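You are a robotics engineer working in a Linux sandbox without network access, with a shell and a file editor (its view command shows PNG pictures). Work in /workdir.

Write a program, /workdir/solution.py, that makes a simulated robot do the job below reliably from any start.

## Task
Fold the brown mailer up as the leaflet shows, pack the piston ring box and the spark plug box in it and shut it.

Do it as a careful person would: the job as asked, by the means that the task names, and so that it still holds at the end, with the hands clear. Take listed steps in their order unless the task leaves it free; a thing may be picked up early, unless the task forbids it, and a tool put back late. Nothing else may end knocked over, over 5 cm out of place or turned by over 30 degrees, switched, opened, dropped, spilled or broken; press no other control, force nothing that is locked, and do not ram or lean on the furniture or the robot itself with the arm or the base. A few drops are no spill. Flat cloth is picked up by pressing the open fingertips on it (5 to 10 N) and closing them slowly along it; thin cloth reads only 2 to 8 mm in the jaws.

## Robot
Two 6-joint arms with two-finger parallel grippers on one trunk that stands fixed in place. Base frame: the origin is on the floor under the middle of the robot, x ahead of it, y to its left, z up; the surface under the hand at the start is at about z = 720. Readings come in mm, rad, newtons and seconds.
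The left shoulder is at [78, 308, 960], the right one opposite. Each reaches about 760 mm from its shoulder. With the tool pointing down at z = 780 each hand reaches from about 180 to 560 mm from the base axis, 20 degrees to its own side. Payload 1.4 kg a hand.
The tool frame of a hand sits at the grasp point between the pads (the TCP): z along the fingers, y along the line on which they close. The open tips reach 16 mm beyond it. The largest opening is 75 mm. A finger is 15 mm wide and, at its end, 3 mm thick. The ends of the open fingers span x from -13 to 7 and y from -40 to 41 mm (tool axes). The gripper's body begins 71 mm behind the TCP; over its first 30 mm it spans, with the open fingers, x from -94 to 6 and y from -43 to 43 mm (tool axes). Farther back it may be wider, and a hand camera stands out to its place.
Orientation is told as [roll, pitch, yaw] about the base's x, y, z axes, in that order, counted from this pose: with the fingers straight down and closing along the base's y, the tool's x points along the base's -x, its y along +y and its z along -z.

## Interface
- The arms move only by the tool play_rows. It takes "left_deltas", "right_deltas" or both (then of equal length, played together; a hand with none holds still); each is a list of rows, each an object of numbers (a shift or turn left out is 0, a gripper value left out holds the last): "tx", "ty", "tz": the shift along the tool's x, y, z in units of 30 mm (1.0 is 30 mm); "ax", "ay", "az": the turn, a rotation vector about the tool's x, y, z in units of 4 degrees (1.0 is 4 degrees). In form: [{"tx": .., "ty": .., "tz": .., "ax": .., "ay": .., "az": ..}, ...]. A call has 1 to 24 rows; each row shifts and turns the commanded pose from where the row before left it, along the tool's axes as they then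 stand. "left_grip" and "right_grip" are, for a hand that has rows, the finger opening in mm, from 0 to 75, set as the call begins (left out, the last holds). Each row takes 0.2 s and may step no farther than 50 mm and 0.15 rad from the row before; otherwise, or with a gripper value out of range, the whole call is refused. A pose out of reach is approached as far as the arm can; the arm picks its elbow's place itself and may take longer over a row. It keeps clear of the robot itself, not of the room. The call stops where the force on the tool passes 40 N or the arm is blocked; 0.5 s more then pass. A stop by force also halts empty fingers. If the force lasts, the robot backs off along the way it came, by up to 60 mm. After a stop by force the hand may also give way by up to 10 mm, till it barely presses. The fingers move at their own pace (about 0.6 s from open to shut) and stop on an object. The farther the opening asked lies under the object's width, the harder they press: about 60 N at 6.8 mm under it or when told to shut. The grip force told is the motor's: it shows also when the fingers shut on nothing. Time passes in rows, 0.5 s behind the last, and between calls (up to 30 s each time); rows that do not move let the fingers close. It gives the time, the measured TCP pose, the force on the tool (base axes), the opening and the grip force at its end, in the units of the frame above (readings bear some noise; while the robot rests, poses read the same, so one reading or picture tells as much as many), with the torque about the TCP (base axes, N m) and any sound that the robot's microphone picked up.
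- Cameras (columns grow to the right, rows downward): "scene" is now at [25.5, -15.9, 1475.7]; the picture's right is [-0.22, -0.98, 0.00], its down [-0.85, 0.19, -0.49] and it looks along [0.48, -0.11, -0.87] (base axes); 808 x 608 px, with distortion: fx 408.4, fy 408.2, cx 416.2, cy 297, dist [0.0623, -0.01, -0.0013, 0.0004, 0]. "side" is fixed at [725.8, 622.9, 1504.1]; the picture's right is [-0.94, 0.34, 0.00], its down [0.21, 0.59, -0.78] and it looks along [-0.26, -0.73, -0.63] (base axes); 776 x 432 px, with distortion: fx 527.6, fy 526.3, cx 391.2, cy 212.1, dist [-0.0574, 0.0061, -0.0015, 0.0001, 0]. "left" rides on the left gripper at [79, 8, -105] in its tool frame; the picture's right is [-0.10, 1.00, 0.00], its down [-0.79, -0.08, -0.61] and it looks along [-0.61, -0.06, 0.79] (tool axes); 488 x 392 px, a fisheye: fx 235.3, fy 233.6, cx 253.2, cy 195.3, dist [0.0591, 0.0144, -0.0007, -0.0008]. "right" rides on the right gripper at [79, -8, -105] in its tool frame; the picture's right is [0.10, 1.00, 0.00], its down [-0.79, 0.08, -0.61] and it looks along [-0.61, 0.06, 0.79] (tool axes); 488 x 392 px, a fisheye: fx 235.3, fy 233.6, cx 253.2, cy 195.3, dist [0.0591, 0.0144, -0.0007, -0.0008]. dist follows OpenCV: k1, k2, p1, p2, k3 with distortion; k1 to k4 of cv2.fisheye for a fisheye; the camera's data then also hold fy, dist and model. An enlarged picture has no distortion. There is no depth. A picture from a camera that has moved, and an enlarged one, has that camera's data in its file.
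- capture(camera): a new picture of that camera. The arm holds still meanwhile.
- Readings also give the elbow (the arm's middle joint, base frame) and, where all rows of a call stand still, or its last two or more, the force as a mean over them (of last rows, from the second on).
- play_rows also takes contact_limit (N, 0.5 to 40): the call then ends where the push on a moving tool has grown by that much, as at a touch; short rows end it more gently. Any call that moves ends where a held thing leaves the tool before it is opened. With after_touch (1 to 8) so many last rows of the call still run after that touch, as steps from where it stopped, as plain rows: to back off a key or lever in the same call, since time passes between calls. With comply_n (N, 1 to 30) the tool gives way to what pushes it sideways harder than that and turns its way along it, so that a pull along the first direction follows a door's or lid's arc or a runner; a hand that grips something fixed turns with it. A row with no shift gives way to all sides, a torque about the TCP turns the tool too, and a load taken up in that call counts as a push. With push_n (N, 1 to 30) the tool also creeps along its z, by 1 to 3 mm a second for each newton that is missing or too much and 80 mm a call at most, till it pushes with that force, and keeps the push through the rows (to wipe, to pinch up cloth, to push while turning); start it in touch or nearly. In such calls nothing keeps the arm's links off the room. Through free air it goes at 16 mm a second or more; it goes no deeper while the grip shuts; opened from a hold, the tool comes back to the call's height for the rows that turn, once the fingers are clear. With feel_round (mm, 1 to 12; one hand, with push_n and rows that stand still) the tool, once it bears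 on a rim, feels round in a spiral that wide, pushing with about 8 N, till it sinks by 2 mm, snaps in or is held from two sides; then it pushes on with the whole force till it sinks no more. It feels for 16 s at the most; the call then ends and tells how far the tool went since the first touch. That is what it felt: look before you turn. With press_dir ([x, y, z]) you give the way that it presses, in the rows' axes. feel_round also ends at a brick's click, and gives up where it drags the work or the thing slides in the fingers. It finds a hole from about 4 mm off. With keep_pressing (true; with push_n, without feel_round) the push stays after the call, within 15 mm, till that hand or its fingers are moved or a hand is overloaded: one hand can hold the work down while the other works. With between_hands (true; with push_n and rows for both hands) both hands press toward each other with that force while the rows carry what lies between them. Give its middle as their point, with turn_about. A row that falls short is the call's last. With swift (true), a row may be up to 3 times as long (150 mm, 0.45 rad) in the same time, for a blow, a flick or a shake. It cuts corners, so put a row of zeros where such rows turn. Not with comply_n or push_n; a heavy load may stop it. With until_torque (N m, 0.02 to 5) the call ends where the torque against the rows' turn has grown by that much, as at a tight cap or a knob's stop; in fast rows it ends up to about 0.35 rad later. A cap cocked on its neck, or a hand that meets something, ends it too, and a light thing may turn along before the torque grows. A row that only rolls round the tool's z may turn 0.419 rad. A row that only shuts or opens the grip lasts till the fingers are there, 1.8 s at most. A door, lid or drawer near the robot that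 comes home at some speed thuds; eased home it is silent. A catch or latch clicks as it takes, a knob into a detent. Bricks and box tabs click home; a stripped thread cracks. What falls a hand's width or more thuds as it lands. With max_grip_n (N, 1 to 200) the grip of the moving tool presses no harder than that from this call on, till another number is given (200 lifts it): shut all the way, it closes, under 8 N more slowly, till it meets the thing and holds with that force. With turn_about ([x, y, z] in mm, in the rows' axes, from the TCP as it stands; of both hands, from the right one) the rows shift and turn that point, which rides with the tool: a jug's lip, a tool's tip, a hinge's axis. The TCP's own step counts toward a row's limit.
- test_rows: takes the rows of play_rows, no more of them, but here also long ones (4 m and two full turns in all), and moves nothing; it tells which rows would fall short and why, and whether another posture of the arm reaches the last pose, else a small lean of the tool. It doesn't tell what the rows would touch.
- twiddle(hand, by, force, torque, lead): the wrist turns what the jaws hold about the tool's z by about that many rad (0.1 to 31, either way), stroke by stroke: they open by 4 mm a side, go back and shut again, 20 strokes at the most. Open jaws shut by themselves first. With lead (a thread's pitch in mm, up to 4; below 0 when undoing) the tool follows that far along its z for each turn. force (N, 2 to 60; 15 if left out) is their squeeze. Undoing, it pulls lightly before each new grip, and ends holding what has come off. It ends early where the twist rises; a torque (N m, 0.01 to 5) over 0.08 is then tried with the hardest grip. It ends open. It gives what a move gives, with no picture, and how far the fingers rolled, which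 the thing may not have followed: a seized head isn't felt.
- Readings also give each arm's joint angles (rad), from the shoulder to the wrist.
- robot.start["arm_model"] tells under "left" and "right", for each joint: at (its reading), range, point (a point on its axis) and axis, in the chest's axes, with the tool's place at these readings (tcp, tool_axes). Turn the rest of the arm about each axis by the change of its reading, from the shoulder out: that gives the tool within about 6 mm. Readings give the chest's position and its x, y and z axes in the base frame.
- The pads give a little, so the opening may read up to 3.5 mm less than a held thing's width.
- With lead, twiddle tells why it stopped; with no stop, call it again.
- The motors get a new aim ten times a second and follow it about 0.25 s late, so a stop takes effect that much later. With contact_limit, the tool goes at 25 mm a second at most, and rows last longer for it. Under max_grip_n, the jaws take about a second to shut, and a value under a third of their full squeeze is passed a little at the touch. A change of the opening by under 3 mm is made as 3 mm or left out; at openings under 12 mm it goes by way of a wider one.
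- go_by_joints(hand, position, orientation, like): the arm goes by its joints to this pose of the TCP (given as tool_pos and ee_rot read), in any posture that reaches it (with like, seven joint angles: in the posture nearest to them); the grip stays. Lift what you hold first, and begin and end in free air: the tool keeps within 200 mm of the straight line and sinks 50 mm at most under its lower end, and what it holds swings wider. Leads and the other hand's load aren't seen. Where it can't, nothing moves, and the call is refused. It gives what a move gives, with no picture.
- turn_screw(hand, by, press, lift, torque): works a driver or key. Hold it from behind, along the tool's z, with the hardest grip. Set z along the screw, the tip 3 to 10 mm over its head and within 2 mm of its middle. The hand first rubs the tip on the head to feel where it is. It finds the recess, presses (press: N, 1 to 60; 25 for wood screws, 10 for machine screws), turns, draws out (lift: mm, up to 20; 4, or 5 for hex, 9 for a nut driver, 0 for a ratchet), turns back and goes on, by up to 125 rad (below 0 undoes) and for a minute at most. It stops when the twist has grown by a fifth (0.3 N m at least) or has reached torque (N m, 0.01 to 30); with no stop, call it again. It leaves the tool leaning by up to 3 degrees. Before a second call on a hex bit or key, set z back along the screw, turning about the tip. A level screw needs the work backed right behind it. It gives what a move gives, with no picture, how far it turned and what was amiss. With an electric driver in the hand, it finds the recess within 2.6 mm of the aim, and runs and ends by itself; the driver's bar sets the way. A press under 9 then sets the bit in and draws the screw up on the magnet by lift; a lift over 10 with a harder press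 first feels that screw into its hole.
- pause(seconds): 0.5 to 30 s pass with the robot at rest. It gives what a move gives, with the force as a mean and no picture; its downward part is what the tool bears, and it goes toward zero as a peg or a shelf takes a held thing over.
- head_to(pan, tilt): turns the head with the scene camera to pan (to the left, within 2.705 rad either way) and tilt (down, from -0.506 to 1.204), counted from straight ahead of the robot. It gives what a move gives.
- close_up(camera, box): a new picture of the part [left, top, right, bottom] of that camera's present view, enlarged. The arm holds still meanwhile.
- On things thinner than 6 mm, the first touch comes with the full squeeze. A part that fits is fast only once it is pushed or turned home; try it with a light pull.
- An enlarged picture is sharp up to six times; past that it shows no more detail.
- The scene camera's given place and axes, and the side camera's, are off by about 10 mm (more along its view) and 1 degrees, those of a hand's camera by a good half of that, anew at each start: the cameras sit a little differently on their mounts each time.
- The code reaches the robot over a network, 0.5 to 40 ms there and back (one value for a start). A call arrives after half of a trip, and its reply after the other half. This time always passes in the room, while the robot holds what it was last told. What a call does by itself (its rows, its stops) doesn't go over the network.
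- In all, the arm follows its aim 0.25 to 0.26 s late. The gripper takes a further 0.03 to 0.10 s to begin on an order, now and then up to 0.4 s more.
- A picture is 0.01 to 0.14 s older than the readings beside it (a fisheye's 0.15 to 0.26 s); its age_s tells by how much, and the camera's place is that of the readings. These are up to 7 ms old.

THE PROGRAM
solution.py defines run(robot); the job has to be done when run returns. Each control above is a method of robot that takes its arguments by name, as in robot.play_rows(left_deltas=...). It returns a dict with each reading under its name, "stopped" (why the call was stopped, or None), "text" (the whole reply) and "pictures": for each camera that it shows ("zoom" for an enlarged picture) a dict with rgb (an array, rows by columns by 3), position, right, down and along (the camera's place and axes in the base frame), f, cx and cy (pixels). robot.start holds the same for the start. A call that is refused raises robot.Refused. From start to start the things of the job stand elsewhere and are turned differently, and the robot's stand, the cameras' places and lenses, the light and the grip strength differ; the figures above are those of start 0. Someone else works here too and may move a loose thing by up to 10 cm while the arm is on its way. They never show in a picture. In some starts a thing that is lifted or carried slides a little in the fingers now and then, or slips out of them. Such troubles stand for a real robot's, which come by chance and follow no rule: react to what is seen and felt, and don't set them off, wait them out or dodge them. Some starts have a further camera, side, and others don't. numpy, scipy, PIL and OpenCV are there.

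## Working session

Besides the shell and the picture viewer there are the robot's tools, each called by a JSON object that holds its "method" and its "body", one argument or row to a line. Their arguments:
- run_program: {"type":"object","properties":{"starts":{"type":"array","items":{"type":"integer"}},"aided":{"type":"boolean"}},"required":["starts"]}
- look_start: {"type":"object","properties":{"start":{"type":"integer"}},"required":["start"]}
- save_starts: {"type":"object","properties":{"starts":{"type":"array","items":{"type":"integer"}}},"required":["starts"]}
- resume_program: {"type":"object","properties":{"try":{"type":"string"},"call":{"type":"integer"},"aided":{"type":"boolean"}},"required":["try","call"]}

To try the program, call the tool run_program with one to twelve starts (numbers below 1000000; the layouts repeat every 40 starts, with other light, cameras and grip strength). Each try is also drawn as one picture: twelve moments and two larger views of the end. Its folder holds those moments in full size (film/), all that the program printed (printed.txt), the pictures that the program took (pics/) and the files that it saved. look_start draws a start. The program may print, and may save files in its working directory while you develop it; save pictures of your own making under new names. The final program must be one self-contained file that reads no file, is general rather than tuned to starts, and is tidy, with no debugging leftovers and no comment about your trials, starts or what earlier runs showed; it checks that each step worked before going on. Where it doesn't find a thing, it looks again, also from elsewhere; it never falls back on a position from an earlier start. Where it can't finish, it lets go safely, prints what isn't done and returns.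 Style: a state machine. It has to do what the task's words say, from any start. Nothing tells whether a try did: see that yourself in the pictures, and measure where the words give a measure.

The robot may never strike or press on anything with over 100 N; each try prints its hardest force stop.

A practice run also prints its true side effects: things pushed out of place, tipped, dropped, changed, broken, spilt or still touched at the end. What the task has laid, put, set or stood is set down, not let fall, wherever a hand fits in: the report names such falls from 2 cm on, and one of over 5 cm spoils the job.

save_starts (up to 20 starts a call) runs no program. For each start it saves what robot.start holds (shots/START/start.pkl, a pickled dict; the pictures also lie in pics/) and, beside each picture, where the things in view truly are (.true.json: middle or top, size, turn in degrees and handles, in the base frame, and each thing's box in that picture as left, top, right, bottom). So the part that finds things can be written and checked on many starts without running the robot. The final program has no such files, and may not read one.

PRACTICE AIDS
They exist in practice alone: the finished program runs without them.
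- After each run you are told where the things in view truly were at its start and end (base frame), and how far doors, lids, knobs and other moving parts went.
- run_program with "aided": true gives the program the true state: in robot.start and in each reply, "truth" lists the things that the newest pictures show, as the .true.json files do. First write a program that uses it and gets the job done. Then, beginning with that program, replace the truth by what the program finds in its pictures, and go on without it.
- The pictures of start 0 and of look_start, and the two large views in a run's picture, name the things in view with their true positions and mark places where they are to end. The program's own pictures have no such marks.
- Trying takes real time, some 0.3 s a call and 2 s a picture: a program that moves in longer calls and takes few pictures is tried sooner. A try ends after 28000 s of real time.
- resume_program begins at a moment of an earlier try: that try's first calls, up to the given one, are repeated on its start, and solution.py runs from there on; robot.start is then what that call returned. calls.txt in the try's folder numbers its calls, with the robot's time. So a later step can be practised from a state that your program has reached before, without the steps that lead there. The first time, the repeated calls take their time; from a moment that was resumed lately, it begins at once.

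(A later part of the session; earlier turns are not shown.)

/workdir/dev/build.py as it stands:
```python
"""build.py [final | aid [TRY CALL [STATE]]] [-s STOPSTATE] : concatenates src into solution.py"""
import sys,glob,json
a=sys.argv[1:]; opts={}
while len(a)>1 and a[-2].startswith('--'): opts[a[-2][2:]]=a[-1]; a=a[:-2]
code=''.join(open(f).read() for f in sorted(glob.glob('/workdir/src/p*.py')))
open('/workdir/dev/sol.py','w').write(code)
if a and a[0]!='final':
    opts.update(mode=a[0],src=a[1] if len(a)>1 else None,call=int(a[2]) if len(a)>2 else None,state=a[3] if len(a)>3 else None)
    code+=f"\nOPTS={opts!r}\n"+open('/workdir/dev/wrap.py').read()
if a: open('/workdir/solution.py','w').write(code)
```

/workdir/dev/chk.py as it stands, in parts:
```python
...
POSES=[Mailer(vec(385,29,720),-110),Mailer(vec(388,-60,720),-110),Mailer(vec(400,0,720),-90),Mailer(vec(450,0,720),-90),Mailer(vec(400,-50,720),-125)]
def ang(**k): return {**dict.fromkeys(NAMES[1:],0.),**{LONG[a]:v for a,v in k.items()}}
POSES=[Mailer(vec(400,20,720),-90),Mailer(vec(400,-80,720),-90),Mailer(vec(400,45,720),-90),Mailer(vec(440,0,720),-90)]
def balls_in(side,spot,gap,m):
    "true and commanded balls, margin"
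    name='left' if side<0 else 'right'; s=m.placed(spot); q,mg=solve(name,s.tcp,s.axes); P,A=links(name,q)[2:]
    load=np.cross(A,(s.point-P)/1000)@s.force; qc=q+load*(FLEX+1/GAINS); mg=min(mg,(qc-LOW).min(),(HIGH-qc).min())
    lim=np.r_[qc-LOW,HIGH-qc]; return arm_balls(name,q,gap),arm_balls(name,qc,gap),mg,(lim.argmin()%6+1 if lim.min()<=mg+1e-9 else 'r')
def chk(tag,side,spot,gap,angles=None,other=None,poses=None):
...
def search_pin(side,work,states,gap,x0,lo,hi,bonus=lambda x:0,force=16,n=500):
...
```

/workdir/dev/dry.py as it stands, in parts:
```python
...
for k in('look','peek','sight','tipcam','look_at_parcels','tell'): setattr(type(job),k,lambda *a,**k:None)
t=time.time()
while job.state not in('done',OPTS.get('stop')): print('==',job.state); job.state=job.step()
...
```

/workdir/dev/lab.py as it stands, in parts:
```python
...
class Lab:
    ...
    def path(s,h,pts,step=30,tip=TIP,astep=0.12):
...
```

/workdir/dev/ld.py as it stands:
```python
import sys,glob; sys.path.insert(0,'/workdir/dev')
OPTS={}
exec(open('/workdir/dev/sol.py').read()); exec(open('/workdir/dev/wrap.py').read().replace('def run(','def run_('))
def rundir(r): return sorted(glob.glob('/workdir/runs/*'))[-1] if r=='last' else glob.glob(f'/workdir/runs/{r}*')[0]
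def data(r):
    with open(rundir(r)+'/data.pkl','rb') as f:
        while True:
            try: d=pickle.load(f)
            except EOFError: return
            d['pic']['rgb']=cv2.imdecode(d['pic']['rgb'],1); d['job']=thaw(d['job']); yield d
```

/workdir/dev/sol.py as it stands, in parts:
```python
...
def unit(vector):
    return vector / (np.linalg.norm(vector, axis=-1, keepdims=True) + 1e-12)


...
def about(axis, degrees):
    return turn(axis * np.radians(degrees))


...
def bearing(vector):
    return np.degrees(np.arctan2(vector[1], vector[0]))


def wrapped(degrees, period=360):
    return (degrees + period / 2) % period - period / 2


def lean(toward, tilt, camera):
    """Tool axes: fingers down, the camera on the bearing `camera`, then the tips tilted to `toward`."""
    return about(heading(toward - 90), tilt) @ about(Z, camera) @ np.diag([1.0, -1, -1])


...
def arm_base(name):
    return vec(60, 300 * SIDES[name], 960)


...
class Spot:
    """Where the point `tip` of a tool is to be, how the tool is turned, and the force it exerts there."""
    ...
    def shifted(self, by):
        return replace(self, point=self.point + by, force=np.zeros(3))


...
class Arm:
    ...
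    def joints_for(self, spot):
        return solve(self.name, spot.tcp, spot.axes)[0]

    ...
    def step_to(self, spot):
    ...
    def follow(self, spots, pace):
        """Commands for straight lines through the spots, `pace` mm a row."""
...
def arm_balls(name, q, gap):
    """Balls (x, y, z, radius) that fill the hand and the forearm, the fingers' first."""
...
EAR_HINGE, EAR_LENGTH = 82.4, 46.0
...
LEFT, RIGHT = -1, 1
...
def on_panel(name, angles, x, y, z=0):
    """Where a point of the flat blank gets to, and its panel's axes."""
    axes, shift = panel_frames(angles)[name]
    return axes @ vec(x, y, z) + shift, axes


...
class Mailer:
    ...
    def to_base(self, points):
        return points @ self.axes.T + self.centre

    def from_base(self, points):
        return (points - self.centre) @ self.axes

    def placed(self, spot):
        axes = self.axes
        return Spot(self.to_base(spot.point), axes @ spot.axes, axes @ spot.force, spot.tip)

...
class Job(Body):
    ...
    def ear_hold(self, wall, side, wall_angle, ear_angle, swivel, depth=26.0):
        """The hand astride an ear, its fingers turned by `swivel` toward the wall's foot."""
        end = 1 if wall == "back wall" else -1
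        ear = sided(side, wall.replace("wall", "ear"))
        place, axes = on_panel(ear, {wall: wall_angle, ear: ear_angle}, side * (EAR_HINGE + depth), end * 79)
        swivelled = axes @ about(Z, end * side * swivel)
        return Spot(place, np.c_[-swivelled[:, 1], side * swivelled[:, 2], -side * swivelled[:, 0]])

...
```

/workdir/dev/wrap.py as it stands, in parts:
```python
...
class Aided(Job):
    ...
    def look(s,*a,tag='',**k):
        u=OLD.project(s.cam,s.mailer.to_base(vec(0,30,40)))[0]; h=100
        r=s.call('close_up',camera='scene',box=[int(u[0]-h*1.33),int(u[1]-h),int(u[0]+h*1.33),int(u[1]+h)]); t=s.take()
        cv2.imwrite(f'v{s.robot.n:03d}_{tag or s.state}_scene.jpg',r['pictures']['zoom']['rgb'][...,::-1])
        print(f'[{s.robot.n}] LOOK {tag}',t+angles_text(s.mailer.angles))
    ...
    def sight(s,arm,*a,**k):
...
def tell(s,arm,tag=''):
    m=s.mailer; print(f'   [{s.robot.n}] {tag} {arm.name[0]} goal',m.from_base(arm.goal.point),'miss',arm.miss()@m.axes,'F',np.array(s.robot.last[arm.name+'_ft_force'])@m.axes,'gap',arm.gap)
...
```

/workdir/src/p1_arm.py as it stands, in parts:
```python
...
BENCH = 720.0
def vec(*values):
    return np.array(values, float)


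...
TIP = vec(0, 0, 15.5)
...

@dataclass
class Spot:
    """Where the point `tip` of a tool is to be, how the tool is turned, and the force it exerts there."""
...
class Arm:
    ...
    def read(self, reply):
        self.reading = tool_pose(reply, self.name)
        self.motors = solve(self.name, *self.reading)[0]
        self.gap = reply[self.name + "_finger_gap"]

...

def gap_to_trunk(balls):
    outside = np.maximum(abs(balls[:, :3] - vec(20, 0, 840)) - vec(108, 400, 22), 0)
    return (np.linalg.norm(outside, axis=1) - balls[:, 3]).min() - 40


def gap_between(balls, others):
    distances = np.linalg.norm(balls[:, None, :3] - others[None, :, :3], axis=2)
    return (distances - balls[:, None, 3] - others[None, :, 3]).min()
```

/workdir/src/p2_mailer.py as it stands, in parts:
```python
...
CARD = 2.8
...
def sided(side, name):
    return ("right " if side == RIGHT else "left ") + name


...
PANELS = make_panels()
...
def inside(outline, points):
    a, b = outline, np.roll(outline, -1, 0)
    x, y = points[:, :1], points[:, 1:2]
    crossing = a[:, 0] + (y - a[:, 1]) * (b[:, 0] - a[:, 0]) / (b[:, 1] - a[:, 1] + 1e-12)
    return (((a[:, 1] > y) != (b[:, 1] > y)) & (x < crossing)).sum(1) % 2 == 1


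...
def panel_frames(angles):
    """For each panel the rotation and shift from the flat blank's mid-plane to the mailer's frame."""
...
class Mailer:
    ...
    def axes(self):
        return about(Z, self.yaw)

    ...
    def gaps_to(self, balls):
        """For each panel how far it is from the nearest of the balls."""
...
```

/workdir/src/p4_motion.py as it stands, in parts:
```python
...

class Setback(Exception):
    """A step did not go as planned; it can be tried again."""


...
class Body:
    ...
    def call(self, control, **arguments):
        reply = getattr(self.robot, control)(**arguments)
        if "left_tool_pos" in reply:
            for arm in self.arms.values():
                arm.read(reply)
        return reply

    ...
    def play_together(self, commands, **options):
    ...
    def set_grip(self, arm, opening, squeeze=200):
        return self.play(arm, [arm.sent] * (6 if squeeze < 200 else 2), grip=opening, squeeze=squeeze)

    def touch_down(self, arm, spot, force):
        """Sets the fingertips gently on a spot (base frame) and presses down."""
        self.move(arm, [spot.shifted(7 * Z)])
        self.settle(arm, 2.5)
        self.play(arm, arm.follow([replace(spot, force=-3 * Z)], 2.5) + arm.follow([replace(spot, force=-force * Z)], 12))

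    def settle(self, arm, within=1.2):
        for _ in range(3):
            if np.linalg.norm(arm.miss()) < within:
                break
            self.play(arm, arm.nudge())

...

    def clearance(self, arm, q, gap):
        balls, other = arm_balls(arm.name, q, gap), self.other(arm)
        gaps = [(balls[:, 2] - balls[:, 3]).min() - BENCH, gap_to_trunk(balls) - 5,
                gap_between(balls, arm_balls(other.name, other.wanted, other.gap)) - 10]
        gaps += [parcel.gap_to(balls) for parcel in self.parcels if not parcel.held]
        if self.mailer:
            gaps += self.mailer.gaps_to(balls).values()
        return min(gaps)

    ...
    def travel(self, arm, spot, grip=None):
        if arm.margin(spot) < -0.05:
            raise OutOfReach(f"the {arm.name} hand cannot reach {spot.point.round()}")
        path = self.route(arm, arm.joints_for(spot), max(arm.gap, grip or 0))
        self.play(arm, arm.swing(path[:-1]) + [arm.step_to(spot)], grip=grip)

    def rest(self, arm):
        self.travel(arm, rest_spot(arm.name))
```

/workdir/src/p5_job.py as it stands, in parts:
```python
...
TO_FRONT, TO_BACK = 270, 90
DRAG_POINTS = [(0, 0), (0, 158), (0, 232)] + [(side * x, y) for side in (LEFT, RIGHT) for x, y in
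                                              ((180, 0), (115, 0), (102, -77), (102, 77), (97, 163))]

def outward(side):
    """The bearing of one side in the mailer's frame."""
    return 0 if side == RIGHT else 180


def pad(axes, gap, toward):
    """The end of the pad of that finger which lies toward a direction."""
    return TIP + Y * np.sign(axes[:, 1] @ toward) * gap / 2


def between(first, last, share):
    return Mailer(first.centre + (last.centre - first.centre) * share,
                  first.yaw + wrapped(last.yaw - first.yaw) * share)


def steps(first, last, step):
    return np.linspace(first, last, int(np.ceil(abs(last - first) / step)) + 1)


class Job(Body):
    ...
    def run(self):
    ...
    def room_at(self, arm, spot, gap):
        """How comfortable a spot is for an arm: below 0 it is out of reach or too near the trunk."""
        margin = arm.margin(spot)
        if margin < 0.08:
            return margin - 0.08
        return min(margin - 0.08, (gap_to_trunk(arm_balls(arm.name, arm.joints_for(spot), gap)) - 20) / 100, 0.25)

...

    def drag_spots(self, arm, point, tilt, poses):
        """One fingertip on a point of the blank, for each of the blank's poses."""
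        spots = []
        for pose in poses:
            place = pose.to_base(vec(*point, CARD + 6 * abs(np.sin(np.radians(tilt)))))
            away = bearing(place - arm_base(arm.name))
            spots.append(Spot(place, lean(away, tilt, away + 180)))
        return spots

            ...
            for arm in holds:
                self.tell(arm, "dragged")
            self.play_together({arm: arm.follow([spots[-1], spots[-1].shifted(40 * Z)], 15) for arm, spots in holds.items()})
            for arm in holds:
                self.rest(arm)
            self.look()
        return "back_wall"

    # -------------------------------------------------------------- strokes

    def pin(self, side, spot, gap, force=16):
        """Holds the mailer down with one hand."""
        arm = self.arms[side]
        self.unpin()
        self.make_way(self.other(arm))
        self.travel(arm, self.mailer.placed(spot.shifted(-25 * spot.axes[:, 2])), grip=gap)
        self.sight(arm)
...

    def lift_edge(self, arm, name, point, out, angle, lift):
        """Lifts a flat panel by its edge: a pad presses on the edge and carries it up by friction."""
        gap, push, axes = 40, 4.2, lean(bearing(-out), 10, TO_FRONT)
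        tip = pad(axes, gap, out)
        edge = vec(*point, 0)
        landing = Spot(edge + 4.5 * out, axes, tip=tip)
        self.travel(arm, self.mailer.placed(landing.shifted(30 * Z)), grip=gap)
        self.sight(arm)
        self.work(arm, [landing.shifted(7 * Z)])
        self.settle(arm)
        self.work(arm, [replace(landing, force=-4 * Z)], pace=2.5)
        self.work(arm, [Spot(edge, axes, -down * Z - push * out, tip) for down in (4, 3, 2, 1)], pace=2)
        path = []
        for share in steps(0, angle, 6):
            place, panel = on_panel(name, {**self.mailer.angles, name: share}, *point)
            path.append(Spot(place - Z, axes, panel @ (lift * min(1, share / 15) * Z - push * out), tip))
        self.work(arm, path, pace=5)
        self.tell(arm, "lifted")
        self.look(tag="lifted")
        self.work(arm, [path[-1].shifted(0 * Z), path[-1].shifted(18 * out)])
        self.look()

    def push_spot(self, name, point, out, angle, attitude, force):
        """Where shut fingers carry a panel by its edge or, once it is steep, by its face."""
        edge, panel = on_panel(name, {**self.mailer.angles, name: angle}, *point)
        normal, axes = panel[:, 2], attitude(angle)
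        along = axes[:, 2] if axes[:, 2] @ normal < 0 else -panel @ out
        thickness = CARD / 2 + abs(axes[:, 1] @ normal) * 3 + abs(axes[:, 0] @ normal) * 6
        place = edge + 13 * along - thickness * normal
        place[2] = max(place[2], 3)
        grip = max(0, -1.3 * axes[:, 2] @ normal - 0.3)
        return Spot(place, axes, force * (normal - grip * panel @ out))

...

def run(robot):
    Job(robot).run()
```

View /workdir/view/a.png

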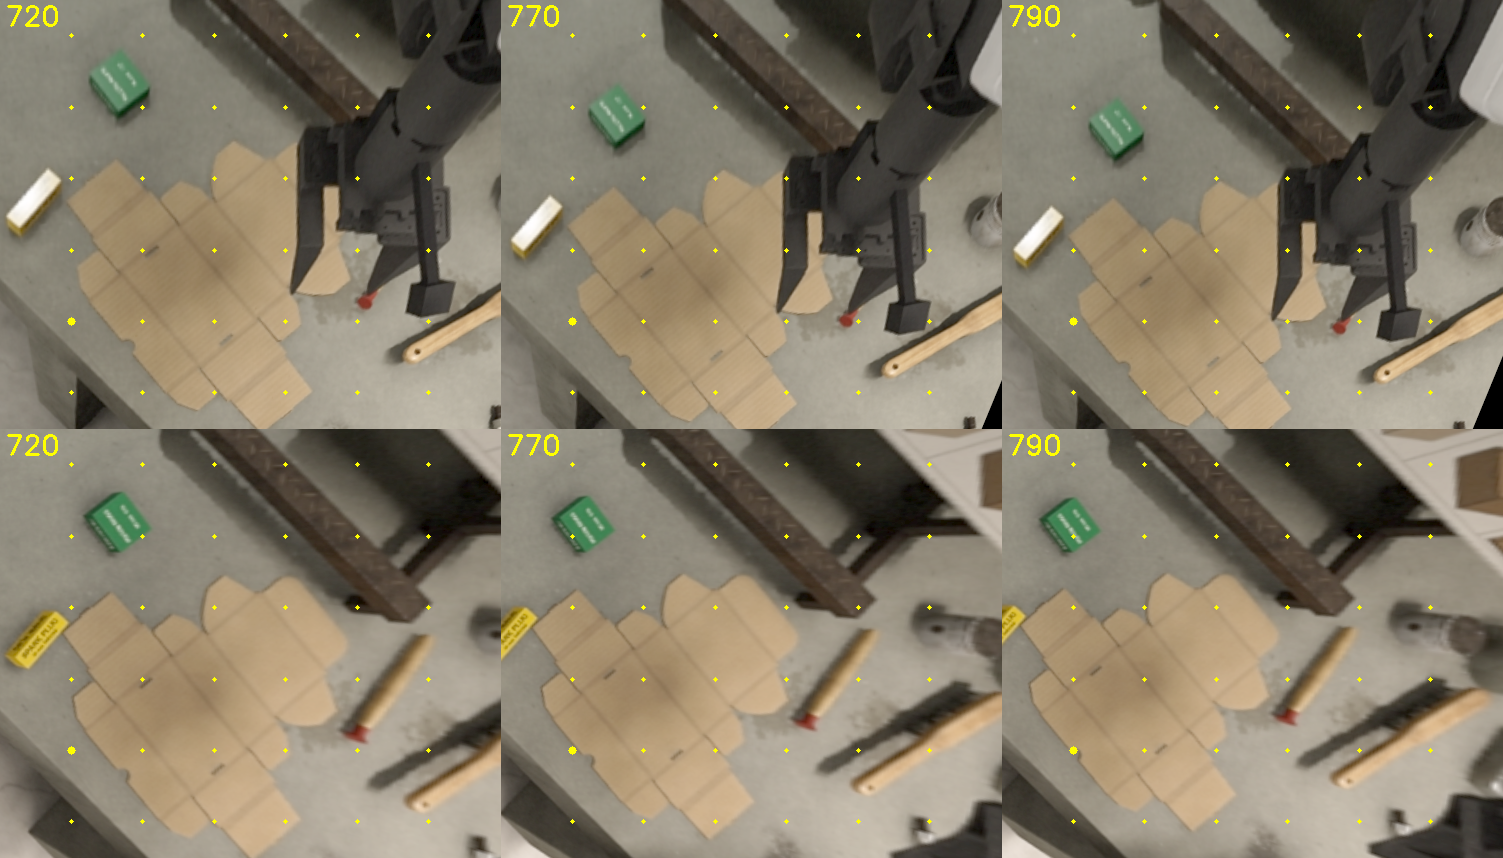

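```bash
cd /workdir; cat > /tmp/t1.py <<'E'
import sys; sys.path.insert(0,'/workdir/dev')
from chk import *
def rod(b):
    p,E=on_panel('back wall',{'back wall':b},-52,50.5+172,-4)
    return Spot(p,lean(np.interp(b,[20,60,130],[35,25,10]),np.interp(b,[20,90,135],[55,68,48]),np.interp(b,[20,60,130],[305,295,280])),E[:,2])
work=[(rod(b),0) for b in (12,50,90,120,138)]
for (w,g),b in zip(work,(12,50,90,120,138)): chk(f'rod{b}',LEFT,w,0,ang(B=b+3))
search_pin(RIGHT,work,[ang(B=124,lid=14),ang(B=124)],0,(20,-32,120,45,20),(-20,-35,60,20,-90),(40,0,200,52,90),bonus=lambda x:x[1]/10-abs(x[0])/20,n=250)
def fork(b):
    j=object.__new__(Job); return j.ear_hold('front wall',LEFT,b,np.interp(b,[45,95],[32,4]),55*min(1,b/80))
work=[(fork(b),3) for b in (0,30,50,70,90,110,130)]
for (w,g),b in zip(work,(0,30,50,70,90,110,130)): chk(f'fork{b}',LEFT,w,3,ang(B=76,F=b,lfe=np.interp(b,[45,95],[32,4])))
search_pin(RIGHT,work,[ang(B=78,F=126)],0,(16,25,143,23,16),(-10,0,60,0,-90),(40,35,220,52,90),bonus=lambda x:-x[1]/10-abs(x[0])/20,n=250)
E
cd dev; time python3 /tmp/t1.py
```

```text
rod12           0.43(r) t 207 |  0.29(r) t 188 |  0.45(r) t 210 |  0.15(r) t 185 || tf:-9 lid:-1 lw:3 z 47
rod50           0.73(r) t 239 |  0.61(r) t 228 |  0.69(5) t 241 |  0.45(r) t 228 || tf:-6 lid:9 lw:15 z 135
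rod90           0.54(5) t 162 |  0.74(5) t 161 |  0.50(5) t 162 |  0.57(5) t 200 || tf:1 lid:13 lw:19 z 165
rod120          0.70(5) t  98 |  0.86(5) t  98 |  0.67(5) t  99 |  0.72(5) t 134 || tf:8 lid:19 lw:25 z 167
rod138          0.69(3) t  56 |  0.83(3) t  55 |  0.69(3) t  56 |  0.82(r) t  91 || tf:12 lid:21 lw:26 z 145
  x,y,toward,tilt,cam [ 40. -35. 116.  29.  50.] (np.float64(15.766921127532022), 7, 21, np.float64(0.3))
fork0           0.53(5) t  57 |  0.63(5) t  57 |  0.52(5) t  57 |  0.53(5) t  96 || lfe:-6 lo:18 li:18 z 24
fork30          0.63(5) t  62 |  0.73(5) t  62 |  0.62(5) t  62 |  0.64(5) t 102 || lfe:-6 li:22 lo:26 z 23
fork50          0.74(5) t  84 |  0.76(6) t  84 |  0.73(5) t  84 |  0.75(5) t 123 || lfe:-6 li:23 lo:30 z 29
fork70          0.76(3) t 114 |  0.41(6) t 114 |  0.77(3) t 114 |  0.73(6) t 153 || lfe:-6 li:25 F:31 z 35
fork90          0.51(6) t 145 |  0.14(6) t 145 |  0.60(6) t 145 |  0.45(6) t 185 || lfe:-6 F:29 li:30 z 46
fork110         0.47(6) t 170 |  0.14(6) t 170 |  0.55(6) t 170 |  0.42(6) t 209 || lfe:-6 li:19 lo:27 z 29
fork130         0.27(4) t 192 |  0.23(6) t 192 |  0.23(4) t 192 |  0.11(4) t 191 || lfe:-6 lw:4 li:5 z 7
  x,y,toward,tilt,cam [ -0.  28. 152.  17.   1.] (np.float64(37.16836812971227), 14, 41, np.float64(0.47))
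real	0m4.975s
user	0m4.791s
sys	0m0.355s
```

```bash
cd /workdir; python3 - <<'E'
s=open('src/p1_arm.py').read()
s=s.replace('''def gap_to_trunk(balls):''','''def finger_ridges():
    """Points along the four edges of the shut fingers."""
    heights = np.arange(15.5, -54, -1.5)
    back = np.interp(-heights, [-15.5, 30, 53], [-6, -45, -92])
    half = np.interp(-heights, [-15.5, 12, 53], [2.3, 7, 24])
    return np.vstack([np.c_[x, side * half, heights] for x in (back, np.full_like(back, 6)) for side in (1, -1)])


FINGER_RIDGES = finger_ridges()


def standing(point, axes):
    """A hand whose fingertips stand on a level surface at a point."""
    return Spot(point, axes, tip=TIP - np.clip(8 * axes[2], -1, 1) * (6, 2.3, 0))


def gap_to_trunk(balls):''')
open('src/p1_arm.py','w').write(s)

s=open('src/p2_mailer.py').read()
s=s.replace('''@dataclass
class Mailer:''','''def against(name, angles, point, axes, force=0.0):
    """Shut fingers that push on the outer face of a panel, their tip behind a point of it."""
    place, panel = on_panel(name, angles, *point)
    ridges = (FINGER_RIDGES - TIP) @ axes.T @ panel
    depth = ridges[inside(PANELS[name].outline, ridges[:, :2] + point), 2].max(initial=0) + CARD / 2
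    normal = panel[:, 2]
    push = normal - 0.5 * min(0, axes[:, 2] @ normal) * axes[:, 2]
    return Spot(place - depth * normal, axes, force * push / (push @ normal))


@dataclass
class Mailer:''')
open('src/p2_mailer.py','w').write(s)

s=open('src/p4_motion.py').read()
s=s.replace('''        gaps = [(balls[:, 2] - balls[:, 3]).min() - BENCH, gap_to_trunk(balls) - 5,''','''        gaps = [(balls[:, 2] - balls[:, 3]).min() - BENCH, self.gap_to_back(balls), gap_to_trunk(balls) - 5,''')
s=s.replace('''    def clearance(self, arm, q, gap):''','''    def gap_to_back(self, balls):
        """How far the balls are from what stands along the back of the bench."""
        normal, offset = self.edge
        depth, height = balls[:, :3] @ normal - offset, balls[:, 2] - BENCH
        return min((np.hypot(np.maximum(back - depth, 0), np.maximum(height - top, 0)) - balls[:, 3]).min()
                   for back, top in BACK_OF_BENCH)

    def clearance(self, arm, q, gap):''')
s=s.replace('''class Setback(''','''BACK_OF_BENCH = (410, 65), (560, 500)      # distance from the front edge and height of the ramp and the leaflet


class Setback(''')
open('src/p4_motion.py','w').write(s)
E
cat > dev/opt.py <<'E'
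from chk import *
EDGES=[170,320,130,200]
def backgap(b,e):
    d=(b[:,0]-b[:,1]-e)/2**.5; h=b[:,2]-720
    return min((np.hypot(np.maximum(k-d,0),np.maximum(h-t,0))-b[:,3]).min() for k,t in BACK_OF_BENCH)
TIPS=[0,1,2,3,9,10,11,12]
def score(items,poses=(0,1,2,3),detail=False):
    "items: (angles, [(side,spot,gap,touch-names)...]); gives weighted least clearance"
    T=[]
    for k,(A,hands) in enumerate(items):
        for i in poses:
            B=[balls_in(s,sp,g,POSES[i]) for s,sp,g,_ in hands]
            for (s,sp,g,touch),(b,c,mg,j) in zip(hands,B):
                w=f'#{k} {"L" if s<0 else "R"} p{i}'
                T+=[(mg*120,f'{w} reach{j} {mg:.2f}'),(gap_to_trunk(c),w+' trunk'),(1.5*backgap(b,EDGES[i]),w+' back')]
                if i==poses[0]:
                    T.append((2.5*((b[18:,2]-b[18:,3]).min()-720-3),w+' bench'))
                    M=replace(POSES[i],angles=A); g1=M.gaps_to(b); g2=M.gaps_to(np.delete(b,TIPS,0)); fr=panel_frames(A)
                    for n in g1:
                        if n in touch:
                            if touch[n]: T.append((3*(g2[n]+touch[n]),f'{w} {OLD.SHORT.get(n,n)}* {g2[n]:.0f}'))
                        elif fr[n][0][2,2]<.99: T.append((3*g1[n],f'{w} {OLD.SHORT[n]} {g1[n]:.0f}'))
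            if len(B)==2: T.append((min(gap_between(B[0][0],B[1][0]),gap_between(B[0][1],B[1][1])),f'#{k} p{i} arms'))
    if detail:
        seen={}
        for v,t in sorted(T):
            key=tuple(t.split()[1::2]) if 'arms' not in t else 'arms'
            seen.setdefault(key,f'{v:.0f}:{t}')
        return list(seen.values())[:6]
    v=np.array([t[0] for t in T]); v=np.minimum(v,45); return v.min()-3*np.log(np.exp(-(v-v.min())/3).sum())/2
def search(f,x0,step,lo=None,hi=None,n=250,poses=(0,1,2,3),pull=0.):
    rng=np.random.default_rng(1); x=x0=vec(*x0); step=vec(*step)
    g=lambda x:score(f(x),poses)-pull*abs((x-x0)/np.maximum(step,1e-6)).sum()
    best=g(x)
    for i in range(n):
        y=x+rng.normal(size=len(x))*step*rng.choice([.3,1,2])*(rng.random(len(x))<.5)
        if lo is not None: y=np.clip(y,lo,hi)
        r=g(y)
        if r>best: x,best=y,r
    print(x.round().astype(int).tolist(),score(f(x.round()),poses,True)); return x
def att(keys,x,a,side=LEFT):
    t,k,c=[np.interp(a,keys,x[i::3][:len(keys)]) for i in range(3)]
    return lean(t,k,c) if side==LEFT else lean(180-t,k,180-c)
def pinspot(x,force=16): return replace(standing(vec(x[0],x[1],CARD),lean(*x[2:5])),force=-force*Z)
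E
cat > /tmp/t1.py <<'E'
import sys; sys.path.insert(0,'/workdir/dev')
from opt import *
def f(x):
    return [(A,[(LEFT,against('front wall',A,(x[6],-97),att([40,124],x,b),4),0,{'front wall':8}),(RIGHT,pinspot(x[7:]),0,{})]) for b in (28,60,90,126) for A in [ang(B=78,F=b,lfe=15)]]
search(f,[40,30,270,40,30,270,-45, 25,25,160,25,0],[15,5,15]*2+[5,5,4,15,5,15],[-30,0,150]*2+[-60,0,0,60,0,-90],[120,50,360]*2+[-20,50,35,220,50,90],pull=.15,n=300)
E
cat > /tmp/t2.py <<'E'
import sys; sys.path.insert(0,'/workdir/dev')
from opt import *
for end,nm in((-1,'front ear'),(1,'back ear')):
    def f(x):
        return [(A,[(s,against(sided(s,nm),A,(s*118,end*78),att([0,75,150],x,b,s),1),0,{sided(s,nm):8})]) for s in(LEFT,RIGHT) for b in (-14,20,50,80,115,150) for A in [{**ang(B=78,F=78),**({sided(s,'front ear'):90} if end>0 else {}),sided(s,nm):b}]]
    search(f,[0,42,270,10,30,270,40,20,270] if end>0 else [0,30,270,0,25,270,0,20,270],[15,5,15]*3,[-60,0,150]*3,[120,52,380]*3,pull=.15,n=200,poses=(0,1,2))
E
cd dev; (time python3 /tmp/t1.py) 2>&1 | head -3 & time python3 /tmp/t2.py; wait
```

```text
Traceback (most recent call last):
  File "/tmp/t1.py", line 5, in <module>
    search(f,[40,30,270,40,30,270,-45, 25,25,160,25,0],[15,5,15]*2+[5,5,4,15,5,15],[-30,0,150]*2+[-60,0,0,60,0,-90],[120,50,360]*2+[-20,50,35,220,50,90],pull=.15,n=300)Traceback (most recent call last):
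  File "/tmp/t2.py", line 6, in <module>
    search(f,[0,42,270,10,30,270,40,20,270] if end>0 else [0,30,270,0,25,270,0,20,270],[15,5,15]*3,[-60,0,150]*3,[120,52,380]*3,pull=.15,n=200,poses=(0,1,2))
    ~~~~~~^^^^^^^^^^^^^^^^^^^^^^^^^^^^^^^^^^^^^^^^^^^^^^^^^^^^^^^^^^^^^^^^^^^^^^^^^^^^^^^^^^^^^^^^^^^^^^^^^^^^^^^^^^^^^^^^^^^^^^^^^^^^^^^^^^^^^^^^^^^^^^^^^^^
  File "/workdir/dev/opt.py", line 34, in search
    best=g(x)
  File "/workdir/dev/opt.py", line 33, in <lambda>
    g=lambda x:score(f(x),poses)-pull*abs((x-x0)/np.maximum(step,1e-6)).sum()
                     ~^^^
  File "/tmp/t2.py", line 5, in f
    return [(A,[(s,against(sided(s,nm),A,(s*118,end*78),att([0,75,150],x,b,s),1),0,{sided(s,nm):8})]) for s in(LEFT,RIGHT) for b in (-14,20,50,80,115,150) for A in [{**ang(B=78,F=78),**({sided(s,'front ear'):90} if end>0 else {}),sided(s,nm):b}]]
                   ^^^^^^^
NameError: name 'against' is not defined

real	0m0.960s
user	0m1.521s
sys	0m0.133s
```

```bash
cd /workdir; sed -i "s|exec(open('/workdir/dev/sol.py').read());|exec(''.join(open(f).read() for f in sorted(glob.glob('/workdir/src/p*.py'))));|" dev/ld.py; cd dev; export OMP_NUM_THREADS=1 OPENBLAS_NUM_THREADS=1; python3 /tmp/t1.py 2>&1 | tail -3 & time python3 /tmp/t2.py; wait
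```

```text
[49, 35, 203, 35, 38, 235, -51, 49, 32, 154, 33, -3] ['37:#0 R p0 rw 12', '37:#0 L p2 trunk', '38:#3 R p0 F 13', '39:#0 R p0 B 13', '39:#2 p0 arms', '42:#0 L p0 lfe 14']
[-6, 32, 295, 28, 27, 268, 21, 20, 271] ['45:#6 R p0 rfe* 7', '45:#0 L p0 lfe* 7', '46:#4 L p0 lw 15', '46:#10 R p0 rw 15', '49:#0 L p1 trunk', '49:#6 R p2 trunk']
[5, 39, 276, -4, 41, 291, 23, 14, 274] ['-15:#4 L p0 lw -5', '-15:#10 R p0 rw -5', '-13:#11 R p0 lid -4', '-13:#5 L p0 lid -4', '-5:#11 R p0 tf -2', '-5:#5 L p0 tf -2']
real	0m23.869s
user	0m37.640s
sys	0m0.052s
```

```bash
cd /workdir/dev; cat > /tmp/t2.py <<'E'
import sys; sys.path.insert(0,'/workdir/dev')
from opt import *
end,nm=1,'back ear'
def f(x):
    return [(A,[(s,against(sided(s,nm),A,(s*118,end*78),att([0,75,150],x,b,s),1),0,{sided(s,nm):8})]) for s in(LEFT,RIGHT) for b in (-14,20,50,75,100,125,150) for A in [{**ang(B=78,F=78),**({sided(s,'front ear'):90} if end>0 else {}),sided(s,nm):b}]]
search(f,eval(sys.argv[1]),[15,5,15]*3,[-60,0,150]*3,[120,52,380]*3,pull=.15,n=300,poses=(0,1,2))
E
export OMP_NUM_THREADS=1 OPENBLAS_NUM_THREADS=1; python3 /tmp/t2.py [10,42,270,40,42,250,70,32,220] & python3 /tmp/t2.py [10,42,280,35,42,290,80,32,320]; wait
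```

```text
[19, 52, 243, 45, 44, 281, 78, 33, 229] ['38:#7 R p2 back', '40:#4 L p0 lfe 13', '40:#11 R p0 rfe 13', '41:#0 L p0 lw 14', '41:#7 R p0 rw 14', '42:#6 L p0 lid 14']
[31, 52, 260, 30, 38, 308, 91, 37, 288] ['37:#13 R p0 lid 12', '37:#6 L p0 lid 12', '38:#7 R p2 back', '39:#0 L p0 lw 13', '39:#7 R p0 rw 13', '41:#12 R p0 rfe 14']
```

```bash
cd /workdir; python3 - <<'E'
s=open('src/p5_job.py').read()
a=s.index('    def drag_spots(self'); b=s.index('    # -------------------------------------------------------------- strokes')
s=s[:a]+'''    def drag_spots(self, arm, point, swing, poses):
        """One fingertip on a point of the blank, for each of the blank's poses; the hand leans, to be soft."""
        spots = []
        for pose in poses:
            place = pose.to_base(vec(*point, CARD))
            away = bearing(place - arm_base(arm.name))
            spots.append(standing(place, lean(away + swing, 42, away + 180)))
        return spots

    def drag_holds(self, poses):
        """For both arms the spots from which they can slide the blank through the poses."""
        choices = []
        for arm in self.arms.values():
            holds = []
            for point, swing in product(DRAG_POINTS, (-90, -45, 0, 45, 90)):
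                spots = self.drag_spots(arm, point, swing, poses)
                holds.append((min(self.room_at(arm, spot, 0) for spot in spots), point, swing, spots))
            holds = sorted(holds, key=lambda hold: -hold[0])[:20]
            choices.append([(*hold[:3], [arm_balls(arm.name, arm.joints_for(spot), 0) for spot in hold[3]]) for hold in holds])

        def merit(pair):
            left, right = pair
            apart = min(gap_between(*balls) for balls in zip(left[3], right[3]))
            spread = np.linalg.norm(np.subtract(left[1], right[1]))
            return min(left[0], right[0], (apart - 40) / 100, (spread - 150) / 500) + spread / 5000

        return [hold[1:3] for hold in max(product(*choices), key=merit)]

    def slide(self, paths):
        """Both fingertips press on the blank and carry it along their paths."""
        commands = {}
        for arm, spots in paths.items():
            pulls = [unit(new.point - old.point) * min(3.3, 1.1 * row + 1) for row, (old, new) in enumerate(zip(spots, spots[1:]))]
            commands[arm] = [arm.step_to(replace(spot, force=pull - 6 * Z)) for spot, pull in zip(spots, pulls + pulls[-1:])]
        self.play_together(commands)

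    def drag(self):
        for _ in range(4):
            way = self.target.centre - self.mailer.centre
            if np.linalg.norm(way) < 15 and abs(wrapped(self.target.yaw - self.mailer.yaw)) < 3:
                break
            poses = [between(self.mailer, self.target, share) for share in np.linspace(0, 1, 21)]
            holds = zip(self.arms.values(), self.drag_holds(poses[::5]))
            paths = {arm: self.drag_spots(arm, *hold, poses) for arm, hold in holds}
            for arm, spots in paths.items():
                print(arm.name, self.mailer.from_base(spots[0].point), spots[0].axes[:, 2])
                self.travel(arm, spots[0].shifted(45 * Z), grip=0)
                self.sight(arm)
            for arm, spots in paths.items():
                self.touch_down(arm, spots[0], 6)
            self.slide(paths)
            for arm in paths:
                self.tell(arm, "dragged")
            ends = {arm: arm.spot(arm.goal.tip).point * (1, 1, 0) + spots[-1].point * Z for arm, spots in paths.items()}
            self.play_together({arm: arm.follow([replace(arm.goal, point=end + up * Z, force=-down * Z)
                                                 for up, down in ((0, 4), (8, 0), (40, 0))], 15) for arm, end in ends.items()})
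            for arm in paths:
                self.rest(arm)
            self.look()
        return "back_wall"

'''+s[b:]
s=s.replace('''        return min(margin - 0.08, (gap_to_trunk(arm_balls(arm.name, arm.joints_for(spot), gap)) - 20) / 100, 0.25)''','''        balls = arm_balls(arm.name, arm.joints_for(spot), gap)
        return min(margin - 0.08, (gap_to_trunk(balls) - 20) / 100, (self.gap_to_back(balls) - 10) / 100, 0.25)''')
a=s.index('    def push_spot(self'); b=s.index('def run(robot)')
s=s[:a]+'''    def crease(self, side, hinge, panel, point, attitudes, aim, goal, force):
        """Pushes a panel on to `aim` and holds it there a while, so that its hinge springs back to about `goal`."""
        def spot(angle, force=0.0, off=0.0):
            angles = {**self.mailer.angles, hinge: angle}
            touching = against(panel, angles, point, attitude(attitudes, angle, side), force)
            return replace(touching, point=touching.point - off * on_panel(panel, angles, *point)[1][:, 2])

        arm = self.arms[side]
        for _ in range(1):
            now = self.mailer.angles[hinge]
            if now > goal - 6:
                return
            first = spot(now, off=10)
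            self.travel(arm, self.mailer.placed(first.shifted(-35 * first.axes[:, 2])), grip=0)
            self.sight(arm)
            self.work(arm, [first])
            self.settle(arm, 2.5)
            self.work(arm, [spot(angle, force) for angle in steps(now, aim, 7)], pace=14)
            self.tell(arm, "pushed")
            self.look(tag="pushed")
            self.call("pause", seconds=SETTING_TIME)
            last = spot(goal, off=10)
            self.work(arm, [spot(angle) for angle in steps(aim, goal, 12)] + [last, last.shifted(-35 * last.axes[:, 2])], pace=16)
            self.look()

    # -------------------------------------------------------------- folding

    def ear_hold(self, wall, side, wall_angle, ear_angle, swivel, depth=26.0):
        """The hand astride an ear, its fingers turned by `swivel` toward the wall's foot."""
        end = 1 if wall == "back wall" else -1
        ear = sided(side, wall.replace("wall", "ear"))
        place, axes = on_panel(ear, {wall: wall_angle, ear: ear_angle}, side * (EAR_HINGE + depth), end * 79)
        swivelled = axes @ about(Z, end * side * swivel)
        return Spot(place, np.c_[-swivelled[:, 1], side * swivelled[:, 2], -side * swivelled[:, 0]])

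    def raise_wall(self, wall):
        """The left ear, lifted a little, is the handle by which a flat wall is bent up."""
        def hold(angle, depth=26.0):
            return self.ear_hold(wall, LEFT, angle, 33, np.interp(angle, [15, 88], [0, 38]), depth)

        arm, end = self.arms[LEFT], 1 if wall == "back wall" else -1
        ear = sided(LEFT, wall.replace("wall", "ear"))
        self.pin(RIGHT, standing(vec(0, 5 * end, CARD), lean(150, 28, 0)), 0, 20)
        if self.mailer.angles[ear] < 10:
            self.lift_edge(arm, ear, (-128.4, end * 75), -X, 42, 3.6)
        gap, axes = 30, self.ear_hold(wall, LEFT, 0, 30, 0).axes
        under = [Spot(vec(x, end * 79, z), axes, tip=pad(axes, gap, -Z)) for x, z in ((-150, 22), (-136, 4.5), (-112, 4.5))]
        self.travel(arm, self.mailer.placed(under[0]), grip=gap)
        self.sight(arm)
        self.work(arm, under[1:2])
        self.settle(arm)
        self.work(arm, under[2:] + [hold(0)], pace=6)
        self.set_grip(arm, 2)
        self.work(arm, [hold(angle) for angle in steps(0, 90, 6)], pace=8)
        self.tell(arm, "steered")
        self.look(tag="steered")
        self.call("pause", seconds=5)
        self.work(arm, [hold(angle) for angle in steps(90, 46, 8)], pace=8)
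        self.set_grip(arm, 20)
        self.work(arm, [hold(46).shifted(-45 * hold(46).axes[:, 2])])
        self.look()

    def pin_flap(self, side):
        self.pin(side, standing(vec(side * 180, 0, CARD), lean(TO_BACK, 10, TO_FRONT)), 40, 18)

    def back_wall(self):
        if self.mailer.angles["back wall"] < 30:
            self.raise_wall("back wall")
            return "back_wall"
        self.pin_flap(RIGHT)
        self.crease(LEFT, "back wall", "tuck flap", (-52, 222), BACK_WALL_PUSH, 136, 76, 1.1)
        return "front_wall"

    def front_wall(self):
        if self.mailer.angles["front wall"] < 30:
            self.raise_wall("front wall")
            return "front_wall"
        self.pin(RIGHT, standing(vec(35, 26, CARD), lean(154, 33, 0)), 0, 20)
        self.crease(LEFT, "front wall", "front wall", (-50, -97), FRONT_WALL_PUSH, 130, 76, 4.5)
        return "left_ears"

    def ears(self, side):
        self.pin_flap(-side)
        for name, y, attitudes in (("front ear", -78, FRONT_EAR_PUSH), ("back ear", 78, BACK_EAR_PUSH)):
            ear = sided(side, name)
            self.crease(side, ear, ear, (side * 118, y), attitudes, 142, 88, 1.0)

    def left_ears(self):
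        self.ears(LEFT)
        return "right_ears"

    def right_ears(self):
        self.ears(RIGHT)
        return "done"


'''+s[b:]
s=s.replace('''def outward(side):''','''SETTING_TIME = 12

# How the left hand leans while it pushes a panel: hinge angle, bearing of the tips, tilt, bearing of the camera.
BACK_WALL_PUSH = (20, 35, 55, 305), (60, 25, 62, 295), (90, 18, 66, 288), (135, 10, 48, 280)
FRONT_WALL_PUSH = (40, 49, 35, 205), (124, 35, 38, 235)
FRONT_EAR_PUSH = (0, 0, 32, 290), (75, 25, 27, 270), (150, 20, 20, 270)
BACK_EAR_PUSH = (0, 22, 50, 255), (75, 38, 42, 280), (150, 82, 35, 260)


def attitude(table, angle, side):
    angles, *columns = np.transpose(table)
    toward, tilt, camera = (np.interp(angle, angles, column) for column in columns)
    return lean(toward, tilt, camera) if side == LEFT else lean(180 - toward, tilt, 180 - camera)


def outward(side):''')
s=s.replace("def lift_edge(self, arm, name, point, out, angle, lift):","def lift_edge(self, arm, name, point, out, angle, push):").replace("gap, push, axes = 40, 4.2, lean(","gap, lift, axes = 40, 0.8, lean(")
s=s.replace('''        self.tell(arm, "lifted")
        self.look(tag="lifted")
''','')
open('src/p5_job.py','w').write(s)
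s=open('dev/dry.py').read()
s=s.replace("t=time.time()","""if hasattr(Job,'crease'):
    c0,r0=Job.crease,Job.raise_wall
    def c1(s,side,hinge,panel,point,att,aim,goal,force): c0(s,side,hinge,panel,point,att,aim,goal,force); s.mailer.angles[hinge]=goal
    def r1(s,w): r0(s,w); s.mailer.angles[w]=46; s.mailer.angles['left '+w[:-4]+'ear']=15
    Job.crease,Job.raise_wall=c1,r1
    sl=Job.slide
    def s1(s,p): sl(s,p); s.mailer.centre,s.mailer.yaw=s.target.centre,s.target.yaw
    Job.slide=s1
t=time.time()""")
open('dev/dry.py','w').write(s)
E
python3 dev/build.py aid 042_start5 36 drag; python3 dev/dry.py
```

```text
== drag
left [-180.    -0.     2.8] [ 0.2 -0.6 -0.7]
right [ 97.  163.    2.8] [ 0.5 -0.4 -0.7]
== back_wall
== back_wall
  [70] l n19 reach 0.08 trunk 199 other 247 z 121 [-78.5 183.5 115.2]
== front_wall
  [92] l n8 reach 0.35 trunk 113 other 91 z 6 [-104.2  -60.1   31.7]
  [93] l n2 reach 0.57 trunk 113 other 89 z 6 [-104.2  -60.1   31.7]
== front_wall
== left_ears
== right_ears
dry ok 94 calls 2.7 s
```

```bash
cd /workdir; sed -i 's/np.interp(angle, \[15, 88\], \[0, 38\])/np.interp(angle, [10, 45, 88], [0, 21, 38])/' src/p5_job.py; python3 dev/build.py aid 042_start5 36 drag; python3 dev/dry.py
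```

```text
== drag
left [-180.    -0.     2.8] [ 0.2 -0.6 -0.7]
right [ 97.  163.    2.8] [ 0.5 -0.4 -0.7]
== back_wall
== back_wall
  [70] l n19 reach 0.08 trunk 199 other 247 z 121 [-78.5 183.5 115.2]
== front_wall
== front_wall
== left_ears
== right_ears
dry ok 94 calls 2.7 s
```

{"method": "resume_program", "body": {
  "try": "042_start5",
  "call": 36,
  "aided": true
}}

```text
start 5: the program ran to its end; ended at 413 s after 181 calls; force stops 0; side effects: spares mailer left inner is still touched; picture: runs/047_start5/film.png
truly, at the start (base frame, mm): brown mailer middle [341.0, -71.0, 721.0], turned -121.0 degrees; piston ring box middle [530.0, 145.0, 728.0], turned -90.0 degrees; brown mailer inside top [344.0, -73.0, 723.0], turned -121.0 degrees; spark plug box middle [362.0, 154.0, 730.0], turned 167.0 degrees; brown mailer right back ear middle [353.0, -201.0, 721.0], turned to 0.0 degrees (shut 90.0, open 0.0); brown mailer right lid wing middle [426.0, -236.0, 721.0], turned to 0.0 degrees (shut 90.0, open 0.0); brown mailer back wall middle [409.0, -113.0, 721.0], turned to -0.0 degrees (shut 90.0, open 0.0); brown mailer lid middle [476.0, -154.0, 721.0], turned to -0.0 degrees (shut 90.0, open 0.0); brown mailer right outer wall middle [280.0, -170.0, 721.0], turned to -0.0 degrees (shut 90.0, open 0.0); brown mailer right wall top middle [263.0, -198.0, 721.0], turned to -0.0 degrees (shut 90.0, open 0.0); brown mailer right inner wall middle [247.0, -225.0, 721.0], turned to -0.0 degrees (shut 90.0, open 0.0); brown mailer tuck flap middle [540.0, -193.0, 721.0], turned to -0.0 degrees (shut 90.0, open 0.0); lapping stick middle [350.0, -370.0, 729.0], turned -127.0 degrees; brown mailer left inner wall middle [435.0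, 83.0, 721.0], turned to -0.0 degrees (shut 90.0, open 0.0); brown mailer left lid wing middle [526.0, -72.0, 721.0], turned to 0.0 degrees (shut 90.0, open 0.0); brown mailer left back ear middle [462.0, -23.0, 721.0], turned to 0.0 degrees (shut 90.0, open 0.0)
truly, at the end (base frame, mm): brown mailer middle [403.0, 16.0, 721.0], turned -95.0 degrees; piston ring box middle [602.0, 379.0, 728.0], turned 9.0 degrees; brown mailer inside top [407.0, 16.0, 723.0], turned -95.0 degrees; spark plug box middle [613.0, 285.0, 730.0], turned 175.0 degrees; brown mailer left inner wall middle [417.0, 196.0, 721.0], turned to 0.3 degrees (shut 90.0, open 0.0); brown mailer left wall top middle [414.0, 164.0, 721.0], turned to -0.3 degrees (shut 90.0, open 0.0); brown mailer left outer wall middle [412.0, 132.0, 722.0], turned to 0.0 degrees (shut 90.0, open 0.0); brown mailer right back ear middle [442.0, -72.0, 757.0], turned to 83.6 degrees (shut 90.0, open 0.0); brown mailer right outer wall middle [393.0, -99.0, 722.0], turned to 0.0 degrees (shut 90.0, open 0.0); brown mailer right wall top middle [391.0, -132.0, 722.0], turned to -0.1 degrees (shut 90.0, open 0.0); brown mailer right front ear middle [334.0, -63.0, 755.0], turned to 83.2 degrees (shut 90.0, open 0.0); brown mailer right inner wall middle [388.0, -163.0, 722.0], turned to 0.1 degrees (shut 90.0, open 0.0); brown mailer right lid wing middle [501.0, -88.0, 814.0], turned to 0.1 degrees (shut 90.0, open 0.0); brown mailer left back ear middle [455.0, 96.0, 757.0], turned to 88.2 degrees (shut 90.0, open 0.0); brown mailer left front ear middle [347.0, 106.0, 755.0], turned to 84.4 degrees (shut 90.0, open 0.0); brown mailer back wall middle [468.0, 11.0, 747.0], turned to 58.3 degrees (shut 90.0, open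 0.0)
truly, parts that move: brown mailer right back ear turns from 90 (shut) to 0 (open) degrees: 0 at the start, -1.3 to 140.5 on the way, 83.6 at the end; brown mailer right lid wing turns from 90 (shut) to 0 (open) degrees: 0 at the start, 0 to 0.1 on the way, 0.1 at the end; brown mailer back wall turns from 90 (shut) to 0 (open) degrees: -0 at the start, -0 to 108.3 on the way, 58.3 at the end; brown mailer lid turns from 90 (shut) to 0 (open) degrees: -0 at the start, -0.1 to 9.5 on the way, 0.9 at the end; brown mailer right outer wall turns from 90 (shut) to 0 (open) degrees: -0 at the start, -0 to 1.4 on the way, 0 at the end; brown mailer right wall top turns from 90 (shut) to 0 (open) degrees: -0 at the start, -0.1 to 1.5 on the way, -0.1 at the end; brown mailer right inner wall turns from 90 (shut) to 0 (open) degrees: -0 at the start, -0 to 1.6 on the way, 0.1 at the end; brown mailer tuck flap turns from 90 (shut) to 0 (open) degrees: -0 at the start, -0 to -0 on the way, 0 at the end
0.3  1.2 -0.2] gap 0.0
[117] LOOK pushed box 402,16,3 -95 t2 | B=34 lid=10 lbe=9
[120] LOOK  box 402,16,0 -95 t0 | B=75 lbe=14
== [120] front_wall
[125] SIGHT r corr [-0.4  3.8  0.5] inl 130 / 171
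   [127] pin r goal [ 0.  -5.   2.8] miss [-0.1  0.3 -0.2] F [ 0.1 -0.9 22. ] gap 0.0
[129] SIGHT l corr [ 5.8  3.6 -5.5] inl 167 / 227
[137] LOOK  box 402,16,0 -95 t0 | B=75 lfe=18 lbe=14
[139] SIGHT l corr [-4.8  2.6  0.5] inl 87 / 189
   [146] steered l goal [-104.2  -36.3   29.9] miss [-0.6  2.3 -3.7] F [-0.9 -2.8  4.6] gap 6.3
[147] LOOK steered box 402,16,2 -95 t1 | F=70 B=75 lfe=39 lbe=14 lo=-3
[152] LOOK  box 402,16,0 -94 t0 | F=39 B=75 lfe=19 lbe=14
== [152] front_wall
[156] SIGHT r corr [-1.5 -0.4  1.6] inl 142 / 203
   [158] pin r goal [35.  26.   2.8] miss [ 1.  -0.3 -1.1] F [ 0.6 -1.5 22.9] gap 0.0
[160] SIGHT l corr [ 8.1 -5.8 -3.2] inl 124 / 218
   [162] pushed l goal [-50.  -23.5  39.5] miss [  3.9 -17.9  -1.8] F [-0.7 -2.2  0.1] gap 0.0
[163] LOOK pushed box 402,16,0 -95 t0 | F=42 B=75 lfe=19 lbe=14
[166] LOOK  box 402,16,0 -95 t0 | F=42 B=75 lfe=19 lbe=14
== [166] left_ears
[171] SIGHT r corr [-0.1  0.1 -1.6] inl 79 / 136
   [174] pin r goal [180.    0.    2.8] miss [ 1.8 -2.5  0.7] F [-0.4 -1.8 19.5] gap 40.0
[176] SIGHT l corr [-7.7  4.8  5.4] inl 116 / 214
   [178] pushed l goal [-58.  -53.4  39.6] miss [0.6 1.1 1. ] F [-2.2 -1.2  1.5] gap 0.0
[179] LOOK pushed box 403,16,0 -94 t0 | F=33 B=74 lfe=141 lbe=14
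[182] LOOK  box 403,16,0 -94 t0 | F=32 B=74 lfe=84 lbe=14
[184] SIGHT l corr [-1.  -2.2  2.4] inl 230 / 328
   [186] pushed l goal [-57.9  32.3  35. ] miss [-2.  -3.5 -1.4] F [-1.9 -3.1  1.9] gap 0.0
[187] LOOK pushed box 403,16,1 -94 t0 | F=32 B=62 lfe=84 lbe=147
[190] LOOK  box 403,16,1 -94 t0 | F=32 B=62 lfe=84 lbe=88
== [190] right_ears
[194] SIGHT l corr [ 3.6 -0.8  0.3] inl 136 / 215
   [198] pin l goal [-180.    -0.     2.8] miss [ 0.7 -2.9 -4.6] F [-0.   0.5 23.8] gap 39.9
[200] SIGHT r corr [ 0.6 -3.6 -2. ] inl 109 / 245
   [205] pushed r goal [ 57.6 -59.9  38.1] miss [-1.3  1.8  3.3] F [ 2.  -1.5  2.2] gap 0.0
[206] LOOK pushed box 403,16,0 -94 t0 | F=32 B=62 lfe=84 lbe=88 rfe=139
[209] LOOK  box 403,16,0 -95 t0 | F=32 B=62 lfe=84 lbe=88 rfe=83
[211] SIGHT r corr [-0.9 -0.5  6.4] inl 220 / 298
   [213] pushed r goal [57.4 40.3 37.7] miss [-0.7  0.9  0.6] F [ 3.4 -2.4  1. ] gap 0.0
[214] LOOK pushed box 402,16,1 -95 t0 | F=32 B=58 lfe=84 lbe=88 rfe=83 rbe=140
[217] LOOK  box 403,16,0 -95 t0 | F=32 B=58 lfe=84 lbe=88 rfe=83 rbe=84
```

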